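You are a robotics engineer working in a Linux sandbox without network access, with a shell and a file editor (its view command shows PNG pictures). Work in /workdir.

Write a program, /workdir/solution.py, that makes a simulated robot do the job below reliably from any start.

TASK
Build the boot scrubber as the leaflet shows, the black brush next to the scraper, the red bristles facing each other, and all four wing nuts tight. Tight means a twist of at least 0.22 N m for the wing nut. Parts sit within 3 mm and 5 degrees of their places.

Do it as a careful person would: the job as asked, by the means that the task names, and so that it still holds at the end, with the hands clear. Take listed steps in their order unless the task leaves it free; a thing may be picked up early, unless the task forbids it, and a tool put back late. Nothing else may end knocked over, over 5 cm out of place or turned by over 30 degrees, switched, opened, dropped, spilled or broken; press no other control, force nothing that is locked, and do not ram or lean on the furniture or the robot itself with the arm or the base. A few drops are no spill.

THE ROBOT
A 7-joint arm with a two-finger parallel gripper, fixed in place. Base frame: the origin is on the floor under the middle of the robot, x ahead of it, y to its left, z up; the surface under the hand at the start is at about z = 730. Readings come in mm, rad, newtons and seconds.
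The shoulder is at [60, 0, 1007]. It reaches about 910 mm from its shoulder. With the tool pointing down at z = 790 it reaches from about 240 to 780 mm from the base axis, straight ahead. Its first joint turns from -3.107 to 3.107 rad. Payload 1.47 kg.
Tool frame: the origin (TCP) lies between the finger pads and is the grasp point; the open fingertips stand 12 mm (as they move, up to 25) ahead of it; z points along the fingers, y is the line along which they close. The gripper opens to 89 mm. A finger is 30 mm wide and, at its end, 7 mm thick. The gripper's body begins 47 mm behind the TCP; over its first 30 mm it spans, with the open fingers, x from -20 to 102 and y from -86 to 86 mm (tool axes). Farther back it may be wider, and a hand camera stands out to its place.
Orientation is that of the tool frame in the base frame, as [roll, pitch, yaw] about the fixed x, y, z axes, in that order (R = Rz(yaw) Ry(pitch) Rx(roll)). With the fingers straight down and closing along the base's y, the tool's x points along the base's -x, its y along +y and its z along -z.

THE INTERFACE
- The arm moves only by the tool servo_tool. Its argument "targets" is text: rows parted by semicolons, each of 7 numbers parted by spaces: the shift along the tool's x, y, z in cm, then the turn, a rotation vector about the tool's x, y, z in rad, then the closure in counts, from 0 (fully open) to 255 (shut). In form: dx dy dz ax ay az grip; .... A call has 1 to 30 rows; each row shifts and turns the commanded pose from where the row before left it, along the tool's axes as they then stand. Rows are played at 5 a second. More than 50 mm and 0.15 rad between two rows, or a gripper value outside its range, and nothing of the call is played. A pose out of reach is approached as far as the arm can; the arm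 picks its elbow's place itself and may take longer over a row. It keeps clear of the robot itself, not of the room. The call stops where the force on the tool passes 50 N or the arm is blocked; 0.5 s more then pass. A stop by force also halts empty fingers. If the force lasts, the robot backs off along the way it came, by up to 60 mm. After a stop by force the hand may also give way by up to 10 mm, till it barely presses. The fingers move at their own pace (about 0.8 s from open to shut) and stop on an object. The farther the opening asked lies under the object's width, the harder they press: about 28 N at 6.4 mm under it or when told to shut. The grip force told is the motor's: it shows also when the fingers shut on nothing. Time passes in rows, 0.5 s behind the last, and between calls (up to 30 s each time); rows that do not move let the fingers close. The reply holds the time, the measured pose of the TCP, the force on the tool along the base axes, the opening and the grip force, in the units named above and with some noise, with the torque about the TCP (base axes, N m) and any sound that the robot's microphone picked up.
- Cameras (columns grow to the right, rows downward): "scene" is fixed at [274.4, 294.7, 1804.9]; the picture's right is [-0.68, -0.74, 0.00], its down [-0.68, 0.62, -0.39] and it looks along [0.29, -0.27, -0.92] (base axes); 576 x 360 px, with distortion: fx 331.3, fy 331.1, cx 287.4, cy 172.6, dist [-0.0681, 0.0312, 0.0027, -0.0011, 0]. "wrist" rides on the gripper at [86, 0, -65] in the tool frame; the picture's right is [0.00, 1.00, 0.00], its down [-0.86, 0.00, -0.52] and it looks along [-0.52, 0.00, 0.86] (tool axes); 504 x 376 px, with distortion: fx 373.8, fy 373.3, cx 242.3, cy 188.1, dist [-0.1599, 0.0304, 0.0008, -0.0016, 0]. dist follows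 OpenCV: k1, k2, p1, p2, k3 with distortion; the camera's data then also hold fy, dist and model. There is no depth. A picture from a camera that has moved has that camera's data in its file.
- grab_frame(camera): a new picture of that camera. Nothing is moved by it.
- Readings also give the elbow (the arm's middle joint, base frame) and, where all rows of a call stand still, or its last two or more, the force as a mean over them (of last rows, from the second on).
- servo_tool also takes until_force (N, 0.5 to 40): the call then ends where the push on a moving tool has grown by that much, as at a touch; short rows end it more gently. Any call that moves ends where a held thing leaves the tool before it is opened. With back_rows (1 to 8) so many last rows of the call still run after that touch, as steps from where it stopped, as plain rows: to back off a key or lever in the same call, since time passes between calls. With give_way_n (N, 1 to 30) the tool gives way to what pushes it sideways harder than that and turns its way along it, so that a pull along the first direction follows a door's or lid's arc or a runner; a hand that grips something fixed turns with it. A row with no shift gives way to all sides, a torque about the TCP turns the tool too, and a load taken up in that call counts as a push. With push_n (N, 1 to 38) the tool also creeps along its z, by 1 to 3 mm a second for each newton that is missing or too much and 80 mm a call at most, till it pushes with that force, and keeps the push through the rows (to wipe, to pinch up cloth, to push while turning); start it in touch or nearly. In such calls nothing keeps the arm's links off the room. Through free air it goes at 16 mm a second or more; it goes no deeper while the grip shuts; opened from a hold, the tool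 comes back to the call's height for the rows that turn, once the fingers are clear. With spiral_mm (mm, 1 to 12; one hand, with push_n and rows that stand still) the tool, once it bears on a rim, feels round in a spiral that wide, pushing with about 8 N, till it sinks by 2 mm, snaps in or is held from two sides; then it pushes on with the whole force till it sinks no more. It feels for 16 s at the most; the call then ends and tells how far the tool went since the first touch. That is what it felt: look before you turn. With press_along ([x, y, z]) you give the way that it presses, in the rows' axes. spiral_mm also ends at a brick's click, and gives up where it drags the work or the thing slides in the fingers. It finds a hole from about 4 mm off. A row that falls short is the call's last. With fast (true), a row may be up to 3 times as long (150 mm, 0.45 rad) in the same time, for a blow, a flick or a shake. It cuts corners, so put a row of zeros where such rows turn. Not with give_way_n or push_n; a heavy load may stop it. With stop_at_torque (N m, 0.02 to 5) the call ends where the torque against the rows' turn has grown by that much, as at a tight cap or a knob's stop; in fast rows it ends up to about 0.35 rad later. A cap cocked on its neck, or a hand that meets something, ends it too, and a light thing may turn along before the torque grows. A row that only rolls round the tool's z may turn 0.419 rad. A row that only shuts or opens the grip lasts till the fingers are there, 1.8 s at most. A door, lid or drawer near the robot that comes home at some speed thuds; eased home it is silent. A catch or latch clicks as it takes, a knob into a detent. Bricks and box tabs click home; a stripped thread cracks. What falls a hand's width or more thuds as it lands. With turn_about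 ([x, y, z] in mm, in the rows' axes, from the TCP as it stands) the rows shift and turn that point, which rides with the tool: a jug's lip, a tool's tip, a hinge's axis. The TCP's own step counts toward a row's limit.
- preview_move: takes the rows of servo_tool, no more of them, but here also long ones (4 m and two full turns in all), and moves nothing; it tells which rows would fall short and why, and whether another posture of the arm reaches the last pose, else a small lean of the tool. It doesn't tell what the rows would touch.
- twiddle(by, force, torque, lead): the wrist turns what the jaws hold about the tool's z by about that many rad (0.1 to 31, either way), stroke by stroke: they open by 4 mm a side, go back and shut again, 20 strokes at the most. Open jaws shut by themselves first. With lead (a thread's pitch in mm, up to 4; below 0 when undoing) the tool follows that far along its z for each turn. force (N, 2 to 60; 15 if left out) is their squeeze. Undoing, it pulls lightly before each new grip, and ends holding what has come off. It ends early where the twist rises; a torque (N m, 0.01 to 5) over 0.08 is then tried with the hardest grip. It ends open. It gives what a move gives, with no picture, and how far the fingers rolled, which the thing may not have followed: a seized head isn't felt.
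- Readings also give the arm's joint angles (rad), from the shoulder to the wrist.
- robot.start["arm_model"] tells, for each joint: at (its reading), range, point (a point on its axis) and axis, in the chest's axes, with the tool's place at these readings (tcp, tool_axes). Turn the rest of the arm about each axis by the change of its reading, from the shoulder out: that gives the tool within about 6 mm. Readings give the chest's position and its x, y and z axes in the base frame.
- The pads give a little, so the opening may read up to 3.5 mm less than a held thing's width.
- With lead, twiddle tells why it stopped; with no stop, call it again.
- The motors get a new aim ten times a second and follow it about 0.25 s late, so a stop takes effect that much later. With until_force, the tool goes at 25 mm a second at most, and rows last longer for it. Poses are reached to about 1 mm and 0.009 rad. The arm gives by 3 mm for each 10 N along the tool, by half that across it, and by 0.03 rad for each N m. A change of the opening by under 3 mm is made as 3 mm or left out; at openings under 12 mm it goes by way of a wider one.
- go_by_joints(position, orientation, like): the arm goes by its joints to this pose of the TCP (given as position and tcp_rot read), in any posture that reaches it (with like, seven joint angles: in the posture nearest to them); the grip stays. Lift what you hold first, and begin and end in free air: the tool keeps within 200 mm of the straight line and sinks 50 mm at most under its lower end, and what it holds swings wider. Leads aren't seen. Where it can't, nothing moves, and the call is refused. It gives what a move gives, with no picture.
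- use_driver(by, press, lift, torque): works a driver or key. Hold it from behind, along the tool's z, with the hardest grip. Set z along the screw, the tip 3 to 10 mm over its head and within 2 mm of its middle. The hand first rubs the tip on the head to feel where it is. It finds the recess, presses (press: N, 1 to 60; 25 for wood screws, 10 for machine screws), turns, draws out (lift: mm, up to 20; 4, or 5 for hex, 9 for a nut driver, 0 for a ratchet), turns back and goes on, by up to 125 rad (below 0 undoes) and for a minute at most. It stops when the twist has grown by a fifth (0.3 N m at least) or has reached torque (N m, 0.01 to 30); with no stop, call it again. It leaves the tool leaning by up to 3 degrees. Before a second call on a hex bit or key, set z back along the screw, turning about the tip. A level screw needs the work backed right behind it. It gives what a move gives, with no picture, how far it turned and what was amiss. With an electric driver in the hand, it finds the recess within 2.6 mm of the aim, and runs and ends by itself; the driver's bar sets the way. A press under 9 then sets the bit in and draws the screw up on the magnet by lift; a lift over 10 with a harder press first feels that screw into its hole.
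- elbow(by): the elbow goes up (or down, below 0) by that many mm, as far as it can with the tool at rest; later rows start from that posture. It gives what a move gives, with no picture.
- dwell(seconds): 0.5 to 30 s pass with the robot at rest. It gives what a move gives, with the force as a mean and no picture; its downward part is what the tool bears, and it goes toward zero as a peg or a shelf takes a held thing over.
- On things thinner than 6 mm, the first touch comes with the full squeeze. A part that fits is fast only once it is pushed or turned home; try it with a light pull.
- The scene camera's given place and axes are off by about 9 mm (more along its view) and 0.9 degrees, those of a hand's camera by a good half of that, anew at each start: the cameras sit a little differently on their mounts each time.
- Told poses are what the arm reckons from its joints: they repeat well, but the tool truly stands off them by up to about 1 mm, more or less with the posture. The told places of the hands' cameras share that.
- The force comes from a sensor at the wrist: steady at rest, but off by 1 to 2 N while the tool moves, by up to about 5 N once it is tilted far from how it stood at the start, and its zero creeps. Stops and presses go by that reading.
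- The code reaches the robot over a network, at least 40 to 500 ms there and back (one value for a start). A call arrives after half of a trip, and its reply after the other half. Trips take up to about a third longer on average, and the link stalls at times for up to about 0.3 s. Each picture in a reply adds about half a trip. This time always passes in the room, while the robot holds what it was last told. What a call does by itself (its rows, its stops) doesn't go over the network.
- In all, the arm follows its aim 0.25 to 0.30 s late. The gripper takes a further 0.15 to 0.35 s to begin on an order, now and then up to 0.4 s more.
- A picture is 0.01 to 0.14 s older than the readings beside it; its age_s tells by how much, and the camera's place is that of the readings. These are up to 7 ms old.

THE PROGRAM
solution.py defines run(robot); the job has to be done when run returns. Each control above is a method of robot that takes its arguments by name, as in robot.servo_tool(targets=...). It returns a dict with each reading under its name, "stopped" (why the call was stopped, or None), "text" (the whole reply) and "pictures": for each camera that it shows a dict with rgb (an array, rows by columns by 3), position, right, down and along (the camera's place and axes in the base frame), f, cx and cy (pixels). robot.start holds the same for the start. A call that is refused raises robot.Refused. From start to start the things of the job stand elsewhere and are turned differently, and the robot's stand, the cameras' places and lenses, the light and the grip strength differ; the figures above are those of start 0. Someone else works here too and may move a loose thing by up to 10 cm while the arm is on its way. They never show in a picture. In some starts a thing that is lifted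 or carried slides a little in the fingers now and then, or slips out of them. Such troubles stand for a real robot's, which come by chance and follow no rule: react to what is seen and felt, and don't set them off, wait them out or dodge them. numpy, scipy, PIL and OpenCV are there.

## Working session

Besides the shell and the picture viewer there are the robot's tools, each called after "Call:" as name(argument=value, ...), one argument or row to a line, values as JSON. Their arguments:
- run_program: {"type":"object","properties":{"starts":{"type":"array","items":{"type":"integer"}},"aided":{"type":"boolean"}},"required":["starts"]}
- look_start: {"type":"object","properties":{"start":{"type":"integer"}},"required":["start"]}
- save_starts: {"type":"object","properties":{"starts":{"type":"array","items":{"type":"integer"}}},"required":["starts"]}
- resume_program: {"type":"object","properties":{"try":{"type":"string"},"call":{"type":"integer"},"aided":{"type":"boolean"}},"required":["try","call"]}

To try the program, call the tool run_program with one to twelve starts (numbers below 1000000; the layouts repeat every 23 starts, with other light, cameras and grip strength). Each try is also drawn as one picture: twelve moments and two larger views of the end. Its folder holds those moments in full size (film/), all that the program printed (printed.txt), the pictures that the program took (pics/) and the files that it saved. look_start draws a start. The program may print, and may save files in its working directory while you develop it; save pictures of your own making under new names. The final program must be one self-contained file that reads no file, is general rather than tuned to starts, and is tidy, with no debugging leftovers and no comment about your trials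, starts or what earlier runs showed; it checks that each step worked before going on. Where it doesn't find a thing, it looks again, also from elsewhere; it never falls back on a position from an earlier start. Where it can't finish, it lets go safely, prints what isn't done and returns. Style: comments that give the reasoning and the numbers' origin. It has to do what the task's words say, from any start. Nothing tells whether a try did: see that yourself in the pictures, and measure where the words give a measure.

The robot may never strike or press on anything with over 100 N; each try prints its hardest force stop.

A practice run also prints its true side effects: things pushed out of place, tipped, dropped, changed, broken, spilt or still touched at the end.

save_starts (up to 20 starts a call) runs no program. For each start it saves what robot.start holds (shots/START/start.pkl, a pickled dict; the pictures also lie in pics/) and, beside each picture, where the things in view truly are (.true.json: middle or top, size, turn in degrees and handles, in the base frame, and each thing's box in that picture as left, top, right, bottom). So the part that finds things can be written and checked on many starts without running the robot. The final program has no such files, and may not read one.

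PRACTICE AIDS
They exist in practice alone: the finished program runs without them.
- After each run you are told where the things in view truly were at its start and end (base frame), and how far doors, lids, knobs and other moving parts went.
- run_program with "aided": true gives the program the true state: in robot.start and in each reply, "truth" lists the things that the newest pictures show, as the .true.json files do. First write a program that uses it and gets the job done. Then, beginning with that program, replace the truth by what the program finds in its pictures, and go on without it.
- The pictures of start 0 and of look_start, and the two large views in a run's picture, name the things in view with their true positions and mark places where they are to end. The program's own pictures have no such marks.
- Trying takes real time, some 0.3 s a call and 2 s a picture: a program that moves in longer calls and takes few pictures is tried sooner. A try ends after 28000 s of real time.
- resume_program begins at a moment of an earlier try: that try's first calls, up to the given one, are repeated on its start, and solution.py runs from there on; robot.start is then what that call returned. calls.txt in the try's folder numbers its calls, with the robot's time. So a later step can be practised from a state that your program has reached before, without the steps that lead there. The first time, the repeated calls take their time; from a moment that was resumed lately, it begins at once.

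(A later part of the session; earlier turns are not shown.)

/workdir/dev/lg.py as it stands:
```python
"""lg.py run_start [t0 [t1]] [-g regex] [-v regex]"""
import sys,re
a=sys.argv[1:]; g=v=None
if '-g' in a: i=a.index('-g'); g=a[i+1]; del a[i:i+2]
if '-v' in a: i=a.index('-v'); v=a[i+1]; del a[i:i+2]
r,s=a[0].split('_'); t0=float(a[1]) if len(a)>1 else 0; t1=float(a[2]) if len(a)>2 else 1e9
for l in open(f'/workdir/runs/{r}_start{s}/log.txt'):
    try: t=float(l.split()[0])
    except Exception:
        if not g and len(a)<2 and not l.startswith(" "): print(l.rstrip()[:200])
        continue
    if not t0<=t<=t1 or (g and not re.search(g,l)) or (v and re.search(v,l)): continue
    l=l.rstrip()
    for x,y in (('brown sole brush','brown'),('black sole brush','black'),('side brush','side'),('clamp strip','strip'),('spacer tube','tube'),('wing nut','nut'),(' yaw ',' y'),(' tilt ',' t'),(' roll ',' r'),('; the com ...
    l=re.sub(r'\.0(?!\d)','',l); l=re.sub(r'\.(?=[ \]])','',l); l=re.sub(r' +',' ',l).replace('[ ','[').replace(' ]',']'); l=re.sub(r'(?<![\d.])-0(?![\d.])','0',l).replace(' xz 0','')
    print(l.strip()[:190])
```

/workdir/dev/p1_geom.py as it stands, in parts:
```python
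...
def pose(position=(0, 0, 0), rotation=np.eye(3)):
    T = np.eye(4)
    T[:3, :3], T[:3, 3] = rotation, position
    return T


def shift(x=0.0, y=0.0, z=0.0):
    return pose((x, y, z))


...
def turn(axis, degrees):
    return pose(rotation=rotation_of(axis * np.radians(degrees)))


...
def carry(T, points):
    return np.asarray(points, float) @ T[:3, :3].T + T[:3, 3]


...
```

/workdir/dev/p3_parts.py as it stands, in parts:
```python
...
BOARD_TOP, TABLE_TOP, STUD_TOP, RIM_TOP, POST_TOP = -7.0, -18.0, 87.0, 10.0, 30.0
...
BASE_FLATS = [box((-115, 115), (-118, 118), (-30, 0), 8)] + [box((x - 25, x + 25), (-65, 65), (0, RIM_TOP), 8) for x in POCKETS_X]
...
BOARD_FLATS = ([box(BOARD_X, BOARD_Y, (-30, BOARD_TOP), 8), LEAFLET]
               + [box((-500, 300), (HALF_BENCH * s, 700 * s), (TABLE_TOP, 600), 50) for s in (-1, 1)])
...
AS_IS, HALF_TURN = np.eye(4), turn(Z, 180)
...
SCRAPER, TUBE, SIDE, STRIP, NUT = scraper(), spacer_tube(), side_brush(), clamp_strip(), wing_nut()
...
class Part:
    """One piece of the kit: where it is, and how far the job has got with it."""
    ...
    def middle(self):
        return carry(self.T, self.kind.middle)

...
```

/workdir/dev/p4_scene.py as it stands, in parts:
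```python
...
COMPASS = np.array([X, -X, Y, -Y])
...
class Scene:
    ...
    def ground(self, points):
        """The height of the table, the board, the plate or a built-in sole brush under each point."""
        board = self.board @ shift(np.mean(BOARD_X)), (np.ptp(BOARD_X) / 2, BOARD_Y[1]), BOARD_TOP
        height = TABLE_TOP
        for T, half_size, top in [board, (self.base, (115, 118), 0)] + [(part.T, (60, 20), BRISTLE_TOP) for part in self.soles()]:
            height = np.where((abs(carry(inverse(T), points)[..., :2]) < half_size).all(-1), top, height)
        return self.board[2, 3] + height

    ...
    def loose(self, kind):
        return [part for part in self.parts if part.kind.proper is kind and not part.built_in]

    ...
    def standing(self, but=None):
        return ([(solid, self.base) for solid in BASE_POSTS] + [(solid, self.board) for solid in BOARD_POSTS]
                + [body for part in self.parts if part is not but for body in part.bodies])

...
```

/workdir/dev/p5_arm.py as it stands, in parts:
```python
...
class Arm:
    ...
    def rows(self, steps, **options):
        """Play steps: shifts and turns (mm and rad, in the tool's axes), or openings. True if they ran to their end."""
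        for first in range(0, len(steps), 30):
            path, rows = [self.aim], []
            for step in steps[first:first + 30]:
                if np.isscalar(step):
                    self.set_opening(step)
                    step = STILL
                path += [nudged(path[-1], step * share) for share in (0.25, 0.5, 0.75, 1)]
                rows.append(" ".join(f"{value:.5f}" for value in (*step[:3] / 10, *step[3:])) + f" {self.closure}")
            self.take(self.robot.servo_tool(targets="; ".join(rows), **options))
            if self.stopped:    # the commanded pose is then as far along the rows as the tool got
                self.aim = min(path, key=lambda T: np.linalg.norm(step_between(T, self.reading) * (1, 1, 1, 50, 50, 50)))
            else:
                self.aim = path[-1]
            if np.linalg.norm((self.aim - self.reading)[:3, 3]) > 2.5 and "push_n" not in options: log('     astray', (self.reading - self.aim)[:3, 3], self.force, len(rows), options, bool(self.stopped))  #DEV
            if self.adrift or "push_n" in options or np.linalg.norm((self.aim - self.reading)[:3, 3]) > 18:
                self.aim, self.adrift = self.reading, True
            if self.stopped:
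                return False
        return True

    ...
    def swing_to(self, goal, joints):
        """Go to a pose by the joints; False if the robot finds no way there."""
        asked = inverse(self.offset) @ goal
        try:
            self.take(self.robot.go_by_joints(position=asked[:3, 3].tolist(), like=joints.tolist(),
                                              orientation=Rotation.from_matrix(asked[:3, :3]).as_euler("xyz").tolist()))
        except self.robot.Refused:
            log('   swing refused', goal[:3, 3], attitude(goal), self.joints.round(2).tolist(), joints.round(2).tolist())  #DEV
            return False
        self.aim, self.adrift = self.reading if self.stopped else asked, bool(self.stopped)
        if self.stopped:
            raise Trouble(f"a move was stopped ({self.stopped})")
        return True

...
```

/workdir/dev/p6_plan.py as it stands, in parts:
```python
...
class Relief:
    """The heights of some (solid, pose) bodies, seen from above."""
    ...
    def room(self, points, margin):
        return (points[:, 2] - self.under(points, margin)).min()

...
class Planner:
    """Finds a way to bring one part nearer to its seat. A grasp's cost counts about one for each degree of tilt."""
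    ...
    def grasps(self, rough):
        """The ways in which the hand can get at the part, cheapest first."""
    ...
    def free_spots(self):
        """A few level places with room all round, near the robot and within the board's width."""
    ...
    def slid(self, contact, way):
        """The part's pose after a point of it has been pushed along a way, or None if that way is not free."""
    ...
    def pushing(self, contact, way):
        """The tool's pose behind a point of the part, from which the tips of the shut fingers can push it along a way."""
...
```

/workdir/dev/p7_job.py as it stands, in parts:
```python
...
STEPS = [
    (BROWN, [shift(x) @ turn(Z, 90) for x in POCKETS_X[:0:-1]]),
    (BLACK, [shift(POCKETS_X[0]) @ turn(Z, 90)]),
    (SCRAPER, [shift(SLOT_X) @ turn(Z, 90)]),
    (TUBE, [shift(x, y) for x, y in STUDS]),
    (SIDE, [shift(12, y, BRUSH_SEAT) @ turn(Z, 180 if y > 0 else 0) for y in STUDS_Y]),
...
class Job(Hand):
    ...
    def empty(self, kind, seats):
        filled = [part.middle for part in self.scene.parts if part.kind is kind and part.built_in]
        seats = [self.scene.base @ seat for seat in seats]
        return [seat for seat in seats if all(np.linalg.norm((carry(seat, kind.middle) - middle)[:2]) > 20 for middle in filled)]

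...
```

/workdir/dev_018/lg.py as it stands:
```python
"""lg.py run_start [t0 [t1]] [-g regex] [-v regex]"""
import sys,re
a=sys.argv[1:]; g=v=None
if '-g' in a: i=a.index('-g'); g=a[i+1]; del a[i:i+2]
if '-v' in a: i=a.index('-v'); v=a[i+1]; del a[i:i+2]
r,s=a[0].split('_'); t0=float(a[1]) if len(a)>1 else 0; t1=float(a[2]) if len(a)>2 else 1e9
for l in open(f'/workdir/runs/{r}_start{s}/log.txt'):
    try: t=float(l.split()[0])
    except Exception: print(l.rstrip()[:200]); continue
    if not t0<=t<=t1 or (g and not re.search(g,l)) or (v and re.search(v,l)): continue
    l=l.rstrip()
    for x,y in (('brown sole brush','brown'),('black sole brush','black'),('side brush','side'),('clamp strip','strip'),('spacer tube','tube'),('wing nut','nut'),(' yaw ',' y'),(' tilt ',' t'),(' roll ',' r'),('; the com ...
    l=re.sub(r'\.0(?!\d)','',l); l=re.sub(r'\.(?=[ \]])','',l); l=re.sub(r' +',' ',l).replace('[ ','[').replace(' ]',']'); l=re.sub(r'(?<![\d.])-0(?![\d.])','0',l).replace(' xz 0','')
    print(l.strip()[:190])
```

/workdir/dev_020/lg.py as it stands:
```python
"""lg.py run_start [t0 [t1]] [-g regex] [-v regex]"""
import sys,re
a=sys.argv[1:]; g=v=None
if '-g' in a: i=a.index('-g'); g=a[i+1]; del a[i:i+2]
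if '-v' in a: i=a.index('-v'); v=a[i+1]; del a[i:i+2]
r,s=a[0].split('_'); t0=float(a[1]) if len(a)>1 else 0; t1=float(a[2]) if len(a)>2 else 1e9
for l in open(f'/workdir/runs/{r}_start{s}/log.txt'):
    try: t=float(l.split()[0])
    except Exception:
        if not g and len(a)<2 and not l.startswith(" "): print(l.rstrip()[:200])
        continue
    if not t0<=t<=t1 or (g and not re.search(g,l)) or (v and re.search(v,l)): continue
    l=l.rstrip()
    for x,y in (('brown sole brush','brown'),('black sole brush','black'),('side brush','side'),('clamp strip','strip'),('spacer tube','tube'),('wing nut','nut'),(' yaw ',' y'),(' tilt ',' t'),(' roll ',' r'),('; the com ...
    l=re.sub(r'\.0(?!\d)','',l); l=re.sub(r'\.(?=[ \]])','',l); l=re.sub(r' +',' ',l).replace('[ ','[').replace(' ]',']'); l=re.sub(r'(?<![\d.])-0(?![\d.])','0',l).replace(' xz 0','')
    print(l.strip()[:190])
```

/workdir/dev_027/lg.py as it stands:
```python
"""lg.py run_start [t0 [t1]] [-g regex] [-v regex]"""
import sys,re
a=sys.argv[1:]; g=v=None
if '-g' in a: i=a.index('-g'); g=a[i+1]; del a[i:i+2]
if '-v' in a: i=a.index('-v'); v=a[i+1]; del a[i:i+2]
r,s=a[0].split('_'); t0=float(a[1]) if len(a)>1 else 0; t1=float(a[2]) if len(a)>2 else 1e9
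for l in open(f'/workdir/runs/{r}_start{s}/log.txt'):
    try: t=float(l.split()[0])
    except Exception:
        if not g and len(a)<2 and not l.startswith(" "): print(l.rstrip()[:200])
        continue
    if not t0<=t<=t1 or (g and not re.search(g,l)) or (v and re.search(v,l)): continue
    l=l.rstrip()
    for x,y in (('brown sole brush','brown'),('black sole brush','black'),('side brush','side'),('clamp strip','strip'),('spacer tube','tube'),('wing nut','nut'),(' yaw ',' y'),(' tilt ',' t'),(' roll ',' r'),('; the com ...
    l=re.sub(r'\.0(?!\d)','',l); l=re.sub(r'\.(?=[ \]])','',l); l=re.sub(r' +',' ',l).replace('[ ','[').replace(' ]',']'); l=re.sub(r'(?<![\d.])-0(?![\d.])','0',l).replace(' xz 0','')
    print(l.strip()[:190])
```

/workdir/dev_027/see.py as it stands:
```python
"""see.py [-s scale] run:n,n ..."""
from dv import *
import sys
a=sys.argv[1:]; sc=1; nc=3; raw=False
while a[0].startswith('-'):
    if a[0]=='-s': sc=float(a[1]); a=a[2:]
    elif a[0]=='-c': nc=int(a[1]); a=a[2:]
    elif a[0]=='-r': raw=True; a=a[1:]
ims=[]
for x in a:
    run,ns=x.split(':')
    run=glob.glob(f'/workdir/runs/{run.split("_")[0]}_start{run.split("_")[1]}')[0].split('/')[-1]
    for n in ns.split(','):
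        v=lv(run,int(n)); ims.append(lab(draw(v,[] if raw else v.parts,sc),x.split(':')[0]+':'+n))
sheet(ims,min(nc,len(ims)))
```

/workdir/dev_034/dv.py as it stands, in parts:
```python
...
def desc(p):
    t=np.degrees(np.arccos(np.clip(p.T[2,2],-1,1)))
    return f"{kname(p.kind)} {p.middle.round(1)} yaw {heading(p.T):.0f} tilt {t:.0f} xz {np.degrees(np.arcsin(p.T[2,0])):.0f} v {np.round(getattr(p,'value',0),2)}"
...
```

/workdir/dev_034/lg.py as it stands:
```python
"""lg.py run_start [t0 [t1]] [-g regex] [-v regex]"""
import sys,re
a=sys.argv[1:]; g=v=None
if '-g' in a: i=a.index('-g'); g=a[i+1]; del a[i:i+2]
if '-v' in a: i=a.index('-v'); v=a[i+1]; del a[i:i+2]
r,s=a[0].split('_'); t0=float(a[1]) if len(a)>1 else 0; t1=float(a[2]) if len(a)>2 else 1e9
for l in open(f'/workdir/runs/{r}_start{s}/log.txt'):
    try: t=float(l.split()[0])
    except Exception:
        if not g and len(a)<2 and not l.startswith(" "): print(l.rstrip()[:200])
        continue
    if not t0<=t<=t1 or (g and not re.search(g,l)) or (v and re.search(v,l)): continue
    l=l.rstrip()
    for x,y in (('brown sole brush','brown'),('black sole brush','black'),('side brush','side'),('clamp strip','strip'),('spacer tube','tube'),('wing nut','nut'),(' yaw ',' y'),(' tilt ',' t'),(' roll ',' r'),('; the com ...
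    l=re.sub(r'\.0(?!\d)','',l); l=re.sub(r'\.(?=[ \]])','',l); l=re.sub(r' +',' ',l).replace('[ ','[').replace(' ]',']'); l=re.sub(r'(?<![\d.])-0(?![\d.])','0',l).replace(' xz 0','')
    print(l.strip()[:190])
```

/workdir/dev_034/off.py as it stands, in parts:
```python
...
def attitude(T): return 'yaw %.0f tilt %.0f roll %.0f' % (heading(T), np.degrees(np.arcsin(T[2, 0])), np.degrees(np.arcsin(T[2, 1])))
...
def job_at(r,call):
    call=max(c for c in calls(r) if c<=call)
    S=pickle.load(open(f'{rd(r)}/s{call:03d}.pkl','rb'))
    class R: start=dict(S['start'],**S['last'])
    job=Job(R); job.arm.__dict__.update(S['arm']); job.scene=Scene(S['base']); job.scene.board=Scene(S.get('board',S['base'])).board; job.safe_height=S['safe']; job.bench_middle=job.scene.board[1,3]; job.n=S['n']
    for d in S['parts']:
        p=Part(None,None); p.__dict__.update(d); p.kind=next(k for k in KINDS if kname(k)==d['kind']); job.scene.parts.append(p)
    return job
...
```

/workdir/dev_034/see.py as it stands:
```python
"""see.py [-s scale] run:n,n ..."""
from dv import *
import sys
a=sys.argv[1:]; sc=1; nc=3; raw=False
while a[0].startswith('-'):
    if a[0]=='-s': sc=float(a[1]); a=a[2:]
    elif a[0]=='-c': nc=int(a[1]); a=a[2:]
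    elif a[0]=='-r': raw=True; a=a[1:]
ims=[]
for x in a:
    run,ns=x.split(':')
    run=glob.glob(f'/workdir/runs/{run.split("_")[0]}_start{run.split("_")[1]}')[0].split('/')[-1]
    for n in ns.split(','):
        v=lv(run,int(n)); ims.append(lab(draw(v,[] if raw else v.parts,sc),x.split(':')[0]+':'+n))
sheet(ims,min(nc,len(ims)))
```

```bash
cd /workdir/dev; python3 lg.py 035_307 705 1240 -v 'stroke|twist|pinch|ways|astray|grip |in hand' | cut -c1-170; python3 lg.py 035_307 100 200 -v 'ways' | cut -c1-170
```

```text
710 put down dz 1.07 True
713.4 fetch nut [450.1 -40 740.2] y80 t90 xz 1 call 378
714.7 seen 71 nut [456.9 -48.5 739.4] y-80 t87 xz -8 [0.91 0.91] | [455 -47 738] y101 t90
718.8 seen 72 nut [456.7 -47.9 738.5] y-79 t90 xz -18 [0.97 0.99] | [455 -47 738] y101 t90
718.8 plan stage y11 t0 r0 w 37.73 49.73 cost 34.5 grounded -> [448.5 -43.1 733.8] y70 t70 r0
729.3 SOUND ['heard: thud']
732.2 TROUBLE a move was stopped (the held thing left the tool)
734.2 fetch nut [485.7 -165.7 741] y100 t152 call 390
739.1 seen 73 nut [487.3 -168.1 744.1] y89 t39 xz 39 [0.85 0.85] | [484 -165 740] y-81 t153
739.1 found nut [474.8 -77.9 741.4] y16 t0 0.93 | [474 -77 740] y16 t0
746.9 seen 74 nut [485 -165.8 740.8] y100 t152 [0.82 0.85] | [484 -165 740] y-81 t153
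757 seen 75 nut [484.8 -165.6 740.4] y-80 t152 xz -1 [0.89 0.95] | [484 -165 740] y-81 t153
757 plan stage y180 t0 r0 w 39.6 46.6 cost 80 grounded -> [447.3 -129.7 739.3] y-80 t60 r0
764.8 TROUBLE a move was stopped (row 3: the held thing left the tool)
768.3 fetch nut [474.8 -77.9 741.4] y16 t0 call 406
773.7 seen 76 nut [475.6 -77.8 745.6] y-162 t158 xz 17 [0.91 0.91] | [474 -77 740] y16 t0
773.7 found nut [474.7 -180.3 741.8] y-155 t71 xz 21 0.89 | [472 -180 738] y27 t90
781.6 seen 77 nut [474.5 -78 741.3] y-164 t0 [0.91 0.88] | [474 -77 740] y16 t0
784 plan final y-164 t-3 r0 w 3 18 cost 6 -> [618.5 48.5 829.1] y0 t-3 r0
798.6 lowered [-0.2 0.3 0.2] drop -0.01 f [-0.2 0.3 -0.1] stopped
905.1 tight z 0
906.6 fetch nut [474.7 -180.3 741.8] y-155 t71 xz 21 call 455
909.9 seen 79 nut [473.8 -181 738.9] y27 t91 xz -11 [0.89 0.89] | [472 -180 738] y27 t90
909.9 TROUBLE the hand cannot get at it
909.9 fetch nut [477 -213.2 739.1] y166 t90 xz 17 call 458
912.9 seen 80 nut [476.5 -214.2 739] y-17 t90 xz -3 [0.91 0.91] | [475 -213 738] y-16 t90
912.9 TROUBLE the hand cannot get at it
912.9 fetch nut [545.6 -49.2 750.1] y-20 t90 xz -19 call 460
916.6 seen 81 nut [545.6 -49.4 750.3] y-20 t88 xz -4 [0.82 0.82] | [544 -48 749] y-20 t90
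924.1 seen 82 nut [545.3 -49.2 749.3] y-20 t91 xz -17 [0.85 0.84] | [544 -48 749] y-20 t90
924.1 plan stage y-110 t0 r0 w 37.92 49.92 cost 30 grounded -> [448.4 3.6 733.8] y-70 t71 r0
942 put down dz -3.29 True
945.2 fetch nut [449.3 0.3 741.4] y3 t0 call 477
950.7 seen 84 nut [444.7 17.2 751.1] y-23 t99 xz 74 [0.73 0.73] | [440 25 740] y-70 t0
955.3 seen 85 nut [441.5 23.7 740.6] y-71 t0 [0.89 0.97] | [440 25 740] y-70 t0
961.9 seen 86 nut [441.3 23.7 740.3] y-70 t0 [0.95 0.94] | [440 25 740] y-70 t0
961.9 plan final y-70 t0 r0 w 3 18 cost 0 -> [618.3 232.5 829.1] y30 t0 r0
976.3 lowered [-0.2 0.1 0.5] drop 0 f [-0.5 0.5 -0.1]
1083 tight z 0
1084.6 fetch nut [473.8 -181 738.9] y27 t91 xz -11 call 529
1094.1 seen 89 nut [473.7 -180.6 739] y-152 t91 xz 19 [0.94 0.95] | [472 -180 738] y27 t90
1094.1 TROUBLE the hand cannot get at it
1094.1 fetch nut [476.5 -214.2 739] y-17 t90 xz -3 call 534
1105.4 seen 91 nut [476.9 -214.1 738.9] y-16 t90 xz -18 [0.96 0.96] | [475 -213 738] y-16 t90
1105.4 TROUBLE the hand cannot get at it
1105.4 fetch nut [473.7 -180.6 739] y-152 t91 xz 19 call 538
1112.3 seen 93 nut [473.5 -180.4 738.9] y-152 t93 xz 19 [0.94 0.92] | [472 -180 738] y27 t90
1116.8 seen 94 nut [473.7 -180.8 738] y-153 t90 xz 16 [0.96 0.99] | [472 -180 738] y27 t90
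1116.8 TROUBLE the hand cannot get at it
1120.4 fetch nut [476.9 -214.1 738.9] y-16 t90 xz -18 call 546
1126.7 seen 96 nut [476.6 -214 738.9] y164 t91 xz 17 [0.94 0.92] | [475 -213 738] y-16 t90
1126.7 TROUBLE the hand cannot get at it
1126.7 fetch nut [473.7 -180.8 738] y-153 t90 xz 16 call 550
1135.6 seen 98 nut [473.6 -181.3 739.3] y28 t88 xz 4 [0.94 0.93] | [472 -180 738] y27 t90
1135.6 TROUBLE the hand cannot get at it
1135.6 fetch nut [476.6 -214 738.9] y164 t91 xz 17 call 554
1144.9 seen 100 nut [476.6 -214 739.1] y-17 t90 xz -19 [0.93 0.91] | [475 -213 738] y-16 t90
1144.9 TROUBLE the hand cannot get at it
1144.9 fetch nut [473.6 -181.3 739.3] y28 t88 xz 4 call 558
1148.2 seen 101 nut [473.3 -181.2 738.9] y28 t91 xz -10 [0.94 0.94] | [472 -180 738] y27 t90
1148.2 TROUBLE the hand cannot get at it
1148.2 fetch nut [476.6 -214 739.1] y-17 t90 xz -19 call 560
1151.5 seen 102 nut [476.6 -214.1 738.9] y165 t90 xz 12 [0.93 0.93] | [475 -213 738] y-16 t90
1151.5 TROUBLE the hand cannot get at it
1151.5 fetch nut [473.3 -181.2 738.9] y28 t91 xz -10 call 562
1160.6 seen 104 nut [473.7 -181 738.9] y28 t91 xz -18 [0.95 0.96] | [472 -180 738] y27 t90
1169 seen 105 nut [473.5 -180.6 738.5] y28 t89 xz -18 [0.95 0.96] | [472 -180 738] y27 t90
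1169 plan stage y133 t0 r0 w 27.82 39.82 cost 149 rough -> [439.4 -119.4 739.1] y-167 t0 r0
1175.2 SOUND ['heard: thud']
1177.9 TROUBLE a move was stopped (the held thing left the tool)
1180.1 fetch nut [476.6 -214.1 738.9] y165 t90 xz 12 call 575
1186.5 seen 107 nut [478.5 -219.8 739.3] y155 t89 xz 16 [0.97 0.97] | [477 -219 738] y-25 t90
1186.5 found nut [379.1 -266.5 743.8] y100 t48 xz 23 0.89 | [375 -266 738] y118 t90
1192.6 seen 108 nut [478.7 -219.7 738.8] y155 t89 xz 16 [0.94 0.9] | [477 -219 738] y-25 t90
1192.6 plan stage y-10 t0 r0 w 18.1 30.1 cost 128 rough -> [439.8 -157.1 739.1] y90 t0 r0
1209.4 put down dz -0.7 True
1212.4 fetch nut [379.1 -266.5 743.8] y100 t48 xz 23 call 592
1217.2 seen 110 nut [376.9 -267 739.1] y-62 t89 xz 16 [0.97 0.97] | [375 -266 738] y118 t90
1223 seen 111 nut [376.8 -266.9 738.4] y-62 t90 xz 18 [0.98 0.99] | [375 -266 738] y118 t90
1223 plan stage y-152 t0 r0 w 37.79 49.79 cost 30 grounded -> [448.4 -103 733.8] y68 t70 r0
1233.2 swing refused [445.7 -110 972.6] y68 t70 r0 [-0.74 -0.2 0 2.26 0 1.08 1.92] [-0.84 0.13 0 2.21 1.01 1.64 -2.43]
102.5 lowered [0 0.3 4.4] drop 4.51 f [-0.7 1.9 0]
109.5 pressed 0 0.49 f [-0.6 0 0.8]
109.5 fetch black [832 -184.6 756.4] y87 t23 call 54
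114.1 seen 16 black [832.1 -184.7 756.3] y88 t22 [0.75 0.75] | [831 -184 755] y-93 t24
134.6 seen 17 black [832.2 -184.7 756.4] y88 t23 [0.83 0.92] | [831 -184 755] y-93 t24
134.6 shove y-2 t40 r0 [778.7 -226.5 772.3] [88.9 -3.8 0]
167.6 pushed [88.5 -3.5 -0.2] [0.4 -0.2 -0.2] None
170.2 fetch black [863.4 -190.2 756.2] y150 t6 xz 5 call 67
174.5 seen 19 black [876.6 -175.7 750.4] y128 t0 [1 1] | [875 -175 749] y-52 t0
179.8 seen 20 black [875.9 -174.6 750.5] y128 t0 [0.99 0.98] | [875 -175 749] y-52 t0
179.8 plan stage y-52 t40 r0 w 40 58 cost 74.4 -> [389.7 -119.8 731.1] y28 t40 r0
185.9 grip 40 off [0.3 -0.2 0.1] f [0.4 -0.5 0.6]
192.6 in hand 21 [0 0 0] [0] w 40 black [389.8 -119.3 900.8] y-152 t0 | [389 -118 900] y28 t0
198.5 put down dz -0.24 True
```

```bash
cd /workdir/dev; cat off.py; python3 see.py -s 1 -c 2 035_307:89 035_307:94; cat > e1.py <<'EOF'
from off import *
job=job_at('035_307',546); sc=job.scene
print(sc.board[:3,3])
for part in sc.loose(NUT):
    P=Planner(sc,job.kinematics,part,job.arm.target)
    print(desc(part),len(P.grasps(False)),len(P.grasps(True)),len(P.free_spots()), carry(part.T,NUT.corners).min(0),carry(part.T,NUT.corners).max(0))
    for yaw in range(0,360,15):
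        a=turn(Z,yaw)[:3,0]
        r=P.slid(part.middle,30*a); t=P.pushing(part.middle,30*a)
        print(yaw, r is not None, t is not None and (attitude(t),t[:3,3]),end=' | ')
    print()
EOF
python3 e1.py
```

```text
from dv import *
import time,sys,os
def log(*a): print(*[round(float(x),2) if isinstance(x,(float,np.floating)) else x for x in a])
def six(step): return np.r_[step[:3], np.degrees(step[3:])].round(1)
def attitude(T): return 'yaw %.0f tilt %.0f roll %.0f' % (heading(T), np.degrees(np.arcsin(T[2, 0])), np.degrees(np.arcsin(T[2, 1])))
LOG={}
def note(*a): pass
def true_of(p, view):
    L = [t for t in (getattr(view,'truth',None) or []) if p.kind.name in t['name']]
    if not L: return ''
    t = min(L, key=lambda t: np.linalg.norm(t['centre'] - p.middle))
    return f"| true {t['centre']} yaw {t['yaw']} tilt {t['tilt']}"
def rd(r): a,b=r.split('_'); return f'/workdir/runs/{a}_start{b}'
def calls(r): return sorted(int(os.path.basename(f)[1:-4]) for f in glob.glob(rd(r)+'/s[0-9]*.pkl'))
def job_at(r,call):
    call=max(c for c in calls(r) if c<=call)
    S=pickle.load(open(f'{rd(r)}/s{call:03d}.pkl','rb'))
    class R: start=dict(S['start'],**S['last'])
    job=Job(R); job.arm.__dict__.update(S['arm']); job.scene=Scene(S['base']); job.scene.board=Scene(S.get('board',S['base'])).board; job.safe_height=S['safe']; job.bench_middle=job.scene.board[1,3]; job.n=S['n']
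    for d in S['parts']:
        p=Part(None,None); p.__dict__.update(d); p.kind=next(k for k in KINDS if kname(k)==d['kind']); job.scene.parts.append(p)
    return job
def job_for_view(r,n):
    return job_at(r,max([c for c in calls(r) if pickle.load(open(f"{rd(r)}/s{c:03d}.pkl","rb"))["n"]<n] or calls(r)[:1]))
def V(r,n): return lv(os.path.basename(rd(r)),n)
import dv as _dv
for _k in ('log','six','attitude','LOG','note','true_of'): setattr(_dv,_k,globals()[_k])
def zoom(v,parts,z=3,r=60,mat=None,c=None):
    im=draw(v,parts,z) if mat is None else np.dstack([np.uint8(cv2.resize(v.score[mat],None,fx=z,fy=z).clip(0,2)*127)]*3)
    c=(v.project(parts[0].middle if c is None else c)*z).astype(int); R=int(r*z)
    im=cv2.copyMakeBorder(im,R,R,R,R,cv2.BORDER_CONSTANT); c=c.clip(0,v.size*z)
    return lab(im[c[1]:c[1]+2*R,c[0]:c[0]+2*R],getattr(v,'n',''))
[674.43 140.55 749.08]
wing nut [ 476.9 -214.1  738.9] yaw -16 tilt 90 xz -18 v [0.96 0.96] 0 0 11 [ 456.85 -228.39  730.84] [ 494.01 -201.96  746.89]
0 False ('yaw 0 tilt 0 roll 0', array([ 433.87, -214.11,  755.72])) | 15 False ('yaw 15 tilt 0 roll 0', array([ 435.34, -225.24,  755.72])) | 30 False False | 45 False ('yaw 45 tilt 0 roll 0', array([ 448.59, -242.4 ,  755.72])) | 60 False False | 75 False ('yaw 75 tilt 0 roll 0', array([ 469.63, -241.16,  755.72])) | 90 False False | 105 False False | 120 False False | 135 False False | 150 False False | 165 True False | 180 True False | 195 True False | 210 True False | 225 True False | 240 True False | 255 True False | 270 True False | 285 False False | 300 False False | 315 False False | 330 False False | 345 False ('yaw -15 tilt 0 roll 0', array([ 435.34, -202.98,  755.72])) | 
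wing nut [ 473.7 -180.8  738. ] yaw -153 tilt 90 xz 16 v [0.96 0.99] 0 0 12 [ 458.03 -197.29  730.01] [ 493.79 -167.97  746.04]
0 False ('yaw 0 tilt 0 roll 0', array([ 436.7 , -180.84,  757.89])) | 15 False ('yaw 15 tilt 0 roll 0', array([ 435.06, -191.2 ,  757.89])) | 30 False ('yaw 30 tilt 0 roll 0', array([ 436.46, -202.34,  757.89])) | 45 False ('yaw 45 tilt 0 roll 0', array([ 443.29, -211.25,  757.89])) | 60 False False | 75 False False | 90 True False | 105 True False | 120 True False | 135 True False | 150 True False | 165 True False | 180 True False | 195 True False | 210 True False | 225 True False | 240 False False | 255 False False | 270 False ('yaw -90 tilt 0 roll 0', array([ 473.7 , -143.84,  757.89])) | 285 False False | 300 False False | 315 False False | 330 False False | 345 False False | 
```

View /workdir/pics/t.png

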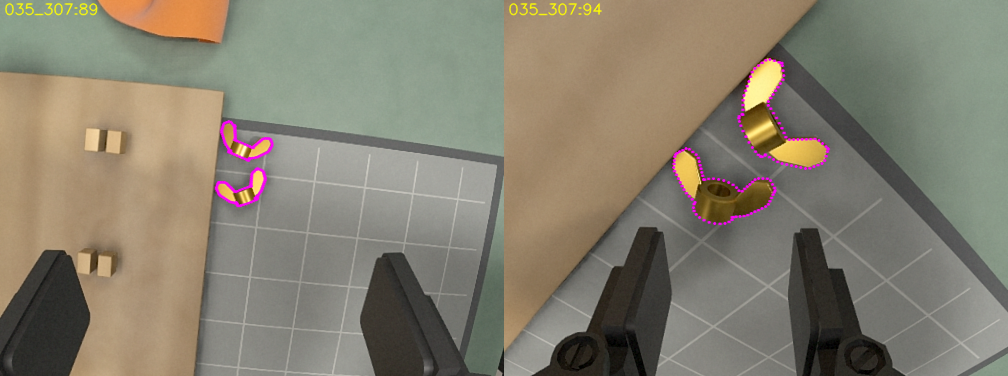

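```bash
cd /workdir/dev; cat > t15.py <<'EOF'
"""Monte Carlo of crowded small parts: t15.py N"""
from off import *
from multiprocessing import Pool
def rest(kind,rng):
    if kind is TUBE: return turn(Z,rng.uniform(0,360))@turn(X,90*(rng.random()<0.8))
    R=[turn(X,90),turn(X,90)@turn(Z,17),turn(X,90)@turn(Z,-17),turn(X,90)@turn(Z,17),turn(X,119),AS_IS][rng.integers(6)]
    return turn(Z,rng.uniform(0,360))@R
def one(seed):
    rng=np.random.default_rng(seed)
    job=job_at('035_307',529); sc=job.scene
    for p in sc.loose(NUT): sc.parts.remove(p)
    mode=seed%4; new=[]
    while len(new)<(1 if mode==3 else 2):
        if not new: xy=np.array([(rng.uniform(470,490),rng.uniform(-230,100)),(rng.uniform(470,490),rng.uniform(-230,100)),(rng.uniform(440,600),rng.uniform(-230,40)),(rng.uniform(500,800),rng.uniform(-200,300))][mode])
        else: xy=new[0].middle[:2]+turn(Z,rng.uniform(0,360))[:2,0]*rng.uniform(18,40)
        T=rest(NUT,rng); T=pose((*xy,0))@T@pose(-NUT.middle)
        g=sc.ground(np.r_[xy,0]); T=shift(z=g-carry(T,NUT.corners)[:,2].min())@T
        pts=carry(T,NUT.filling+NUT.middle)
        bodies=sc.standing()+[(s,sc.base) for s in BASE_FLATS]+[(s,sc.board) for s in BOARD_FLATS]
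        if Relief(bodies,sc.board[2,3]+TABLE_TOP).room(pts,0)<-0.5 or np.ptp(sc.ground(np.r_[xy,0]+7*COMPASS))>0: continue
        new.append(Part(NUT,T)); sc.parts.append(new[-1])
    seats=job.empty(*STEPS[-1]); out=[]; t=time.time()
    for part in new:
        plan=Planner(sc,job.kinematics,part,job.arm.target).plan(seats)
        out.append('None' if plan is None else 'shove' if isinstance(plan,Shove) else 'rough' if plan.grasp.rough else 'good')
        if plan is not None: break
    return seed,mode,out,[desc(p)[9:50] for p in new],time.time()-t
if __name__=='__main__':
    import collections
    C=collections.Counter()
    with Pool(2) as p:
        for seed,mode,out,d,t in p.imap(one,range(int(sys.argv[1]))):
            C[mode,out[-1]]+=1
            if out[-1]=='None': print(seed,mode,d,round(t,1))
    print(sorted(C.items()))
EOF
time python3 t15.py 200
```

```text
47 3 ['[786.3 272.6 750.1] yaw -97 tilt 90 xz 17'] 0.4
55 3 ['[711.3 273.5 748.7] yaw 177 tilt 119 xz 0'] 1.5
75 3 ['[778.1 273.6 748.7] yaw 5 tilt 119 xz 0 v'] 0.9
83 3 ['[766.4   3.5 750.1] yaw -146 tilt 90 xz 1'] 0.9
99 3 ['[780.9 -11.1 750.1] yaw -81 tilt 90 xz -1'] 0.5
124 0 ['[471.2  82.  739.1] yaw -145 tilt 90 xz -', '[477.4  54.8 739.1] yaw -50 tilt 90 xz 0 '] 2.0
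127 3 ['[675.6  10.5 750.1] yaw 131 tilt 90 xz 17'] 0.6
131 3 ['[ 782.1 -151.3  750.1] yaw 159 tilt 90 xz'] 0.7
135 3 ['[712.5 295.2 750.1] yaw 112 tilt 90 xz 0 '] 1.0
159 3 ['[719.2 271.7 750.1] yaw -105 tilt 90 xz 0'] 0.6
160 0 ['[ 478.5 -177.6  739.1] yaw 151 tilt 90 xz', '[ 471.8 -145.   739.1] yaw 93 tilt 90 xz '] 1.7
183 3 ['[757.7 -18.8 750.1] yaw -164 tilt 90 xz 1'] 0.2
193 1 ['[472.9 -40.4 739.1] yaw -94 tilt 90 xz 17', '[479.9 -11.7 739.1] yaw 71 tilt 90 xz 0 v'] 1.1
[((0, 'None'), 2), ((0, 'good'), 18), ((0, 'rough'), 20), ((0, 'shove'), 10), ((1, 'None'), 1), ((1, 'good'), 17), ((1, 'rough'), 27), ((1, 'shove'), 5), ((2, 'good'), 27), ((2, 'rough'), 22), ((2, 'shove'), 1), ((3, 'None'), 10), ((3, 'good'), 31), ((3, 'rough'), 8), ((3, 'shove'), 1)]
real	1m22.443s
user	2m38.655s
sys	0m2.602s
```

```bash
cd /workdir/dev; for r in ../runs/025_start* ../runs/027_start* ../runs/030_start* ../runs/034_start* ../runs/035_start*; do grep -H "held thing left" $r/trace.txt | sed 's/.*runs\///; s/\/trace.txt:/ /' | awk '{s=$0; sub(/ f .*/,"",s); print s}' | sed 's/{[^}]*}//; s/servo_tool/S/; s/go_by_joints/J/' ; done | awk '{printf "%s | ", $0; if (NR%2==0) print ""}' | tr -s ' '
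```

```text
025_start100 390 805.2 S 1 [617.1, 49.1, 857.0] | 025_start100 639 1407.9 S 1 [749.7, 233.0, 857.1] | 
025_start103 196 353.2 S 5 [697.8, 246.1, 888.3] | 025_start103 331 629.7 S 1 [616.7, -99.8, 858.2] | 
025_start103 349 658.5 S 8 [490.3, -147.4, 955.2] | 025_start103 409 812.1 S 1 [616.9, 83.9, 856.8] | 
025_start103 494 1017.1 S 1 [753.2, -99.7, 857.7] | 025_start110 350 762.3 S 1 [616.8, 33.3, 858.6] | 
025_start112 202 437.0 S 5 [698.3, 245.0, 879.8] | 025_start112 211 455.5 S 5 [669.1, 330.3, 885.6] | 
025_start113 523 1140.0 S 1 [752.6, 82.4, 858.2] | 025_start94 440 838.2 S 1 [616.8, 133.3, 857.1] | 
025_start94 573 1151.0 S 1 [752.8, 133.5, 858.1] | 025_start95 432 879.9 S 1 [753.4, -16.5, 857.4] | 
027_start116 157 298.0 J [465.7, 306.9, 934.9] | 027_start116 251 469.1 S 5 [719.3, 203.3, 898.0] | 
027_start116 582 1219.1 J [654.9, -236.2, 907.8] | 027_start121 70 137.9 J [668.0, -368.7, 954.8] | 
027_start121 456 864.7 S 8 [453.0, -218.1, 951.4] | 027_start121 485 911.6 J [458.2, -225.9, 940.9] | 
027_start121 604 1166.7 S 5 [442.5, -128.7, 764.3] | 027_start122 398 783.4 S 1 [752.9, -50.9, 859.7] | 
027_start125 382 767.2 S 1 [617.2, 32.3, 857.1] | 027_start131 66 146.2 S 5 [755.3, -301.1, 896.0] | 
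027_start135 234 405.5 S 5 [687.8, 333.6, 886.3] | 027_start135 350 643.6 S 1 [616.8, -100.7, 857.4] | 
027_start135 399 765.8 S 1 [617.3, 83.7, 857.7] | 027_start135 467 922.0 S 1 [751.9, 83.2, 854.7] | 
027_start135 535 1080.6 S 1 [752.6, -100.7, 857.7] | 027_start137 366 743.2 S 8 [456.5, -183.7, 965.6] | 
027_start137 467 985.1 S 5 [448.9, -120.5, 896.7] | 030_start184 543 1222.1 S 1 [753.1, 82.9, 857.8] | 
030_start185 598 1261.1 J [459.0, -363.0, 931.9] | 030_start188 331 592.1 J [418.3, -87.0, 935.1] | 
030_start188 514 1008.9 S 1 [617.4, -16.8, 856.7] | 030_start188 580 1168.8 S 1 [752.9, -17.5, 858.3] | 
030_start189 499 1050.4 S 1 [752.7, 33.5, 856.8] | 030_start190 392 765.2 S 1 [616.7, 31.9, 856.4] | 
030_start190 477 957.6 S 1 [753.3, 32.8, 857.9] | 030_start192 166 337.9 J [443.8, 227.5, 950.5] | 
030_start192 417 806.9 S 1 [616.4, 50.3, 858.3] | 030_start192 438 839.6 S 7 [471.3, -164.0, 800.6] | 
030_start192 547 1069.5 S 7 [391.8, -26.2, 837.2] | 030_start192 569 1110.7 S 12 [527.3, -66.5, 767.3] | 
030_start192 645 1276.5 J [590.1, 189.1, 935.7] | 030_start193 324 596.8 S 1 [618.2, -100.7, 858.0] | 
030_start193 419 813.5 S 1 [618.7, 82.9, 858.2] | 030_start193 484 970.8 S 1 [753.6, -101.0, 858.2] | 
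030_start194 298 502.6 S 5 [694.3, -231.9, 877.5] | 030_start194 588 1169.6 S 1 [752.4, -150.4, 856.0] | 
030_start196 382 816.5 S 1 [617.2, 32.5, 857.2] | 034_start241 43 94.3 S 5 [701.8, -305.6, 892.3] | 
034_start241 277 497.9 S 5 [699.4, -183.9, 877.7] | 034_start241 356 678.6 S 1 [617.2, -101.7, 856.9] | 
034_start241 491 1002.8 S 1 [752.6, 83.2, 857.2] | 034_start245 485 1158.4 J [512.9, -205.2, 949.9] | 
034_start245 517 1219.7 S 8 [458.9, -131.0, 904.5] | 034_start248 102 206.1 S 5 [571.4, -356.6, 911.0] | 
034_start248 342 638.8 S 1 [616.0, -150.8, 857.7] | 034_start249 25 62.8 S 5 [634.2, -359.0, 889.8] | 
034_start249 399 783.0 S 5 [445.1, -220.9, 891.2] | 034_start251 313 596.1 S 1 [616.6, -101.6, 857.5] | 
034_start251 513 1076.8 S 1 [753.0, -101.0, 857.7] | 034_start252 63 130.7 S 5 [772.1, -319.9, 895.5] | 
034_start252 417 770.4 S 5 [448.3, -77.9, 896.9] | 034_start254 43 104.1 S 5 [692.6, -348.4, 879.3] | 
034_start254 81 184.0 S 5 [760.3, -352.2, 904.2] | 034_start254 427 844.6 S 5 [439.6, -190.3, 763.5] | 
034_start254 477 950.9 S 8 [452.2, -102.4, 958.0] | 034_start254 487 970.2 S 8 [466.5, -342.3, 965.4] | 
034_start254 499 993.4 S 8 [492.8, -432.8, 889.4] | 034_start254 530 1050.6 S 1 [459.0, -241.2, 755.0] | 
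034_start254 572 1133.3 S 13 [528.2, -227.8, 762.5] | 034_start254 653 1342.0 S 7 [532.5, -230.6, 791.7] | 
034_start254 667 1368.1 S 5 [436.4, -28.2, 896.2] | 035_start299 405 847.0 S 1 [617.9, 83.0, 858.3] | 
035_start299 474 1029.6 S 1 [754.2, -100.4, 858.2] | 035_start300 78 162.8 S 5 [353.4, -156.1, 890.5] | 
035_start300 423 814.2 S 1 [614.1, 35.3, 857.4] | 035_start300 556 1151.3 S 1 [751.4, 35.4, 856.2] | 
035_start300 572 1178.5 S 8 [493.3, -430.1, 934.3] | 035_start302 541 1131.5 S 1 [615.9, -16.6, 858.1] | 
035_start302 557 1159.2 J [435.9, -388.5, 946.3] | 035_start302 601 1248.8 S 13 [525.6, -272.7, 764.6] | 
035_start303 432 905.6 S 1 [617.2, -200.2, 857.0] | 035_start303 498 1069.0 S 1 [753.3, -16.7, 858.2] | 
035_start303 530 1124.8 S 5 [445.3, -329.1, 898.1] | 035_start304 397 775.2 S 8 [428.5, -405.6, 886.4] | 
035_start305 477 1058.2 S 1 [754.2, 32.8, 858.9] | 035_start307 206 416.7 J [446.7, 427.0, 949.3] | 
035_start307 224 443.8 S 6 [433.6, 212.6, 794.3] | 035_start307 306 589.0 S 5 [372.9, 341.3, 892.6] | 
035_start307 388 732.2 J [416.5, -32.0, 930.4] | 035_start307 403 764.8 S 7 [471.8, -164.6, 812.3] | 
035_start307 475 942.0 S 12 [444.5, 12.0, 758.2] | 035_start307 573 1177.9 J [455.7, -163.8, 895.6] | 
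035_start307 609 1247.4 S 12 [444.6, -109.1, 758.5] | 035_start307 678 1416.0 S 7 [440.2, -128.4, 788.0] | 
```

```bash
cd /workdir; ls; cp -r dev dev_035; wc -l dev/p*.py; ls runs | tail -5
```

```text
dev
dev_018
dev_020
dev_027
dev_034
pics
runs
shots
solution.py
start0
   145 dev/p1_geom.py
   216 dev/p2_view.py
   223 dev/p3_parts.py
   385 dev/p4_scene.py
   187 dev/p5_arm.py
   424 dev/p6_plan.py
   657 dev/p7_job.py
  2237 total
035_start306
035_start307
035_start308
035_start309
035_start311
```

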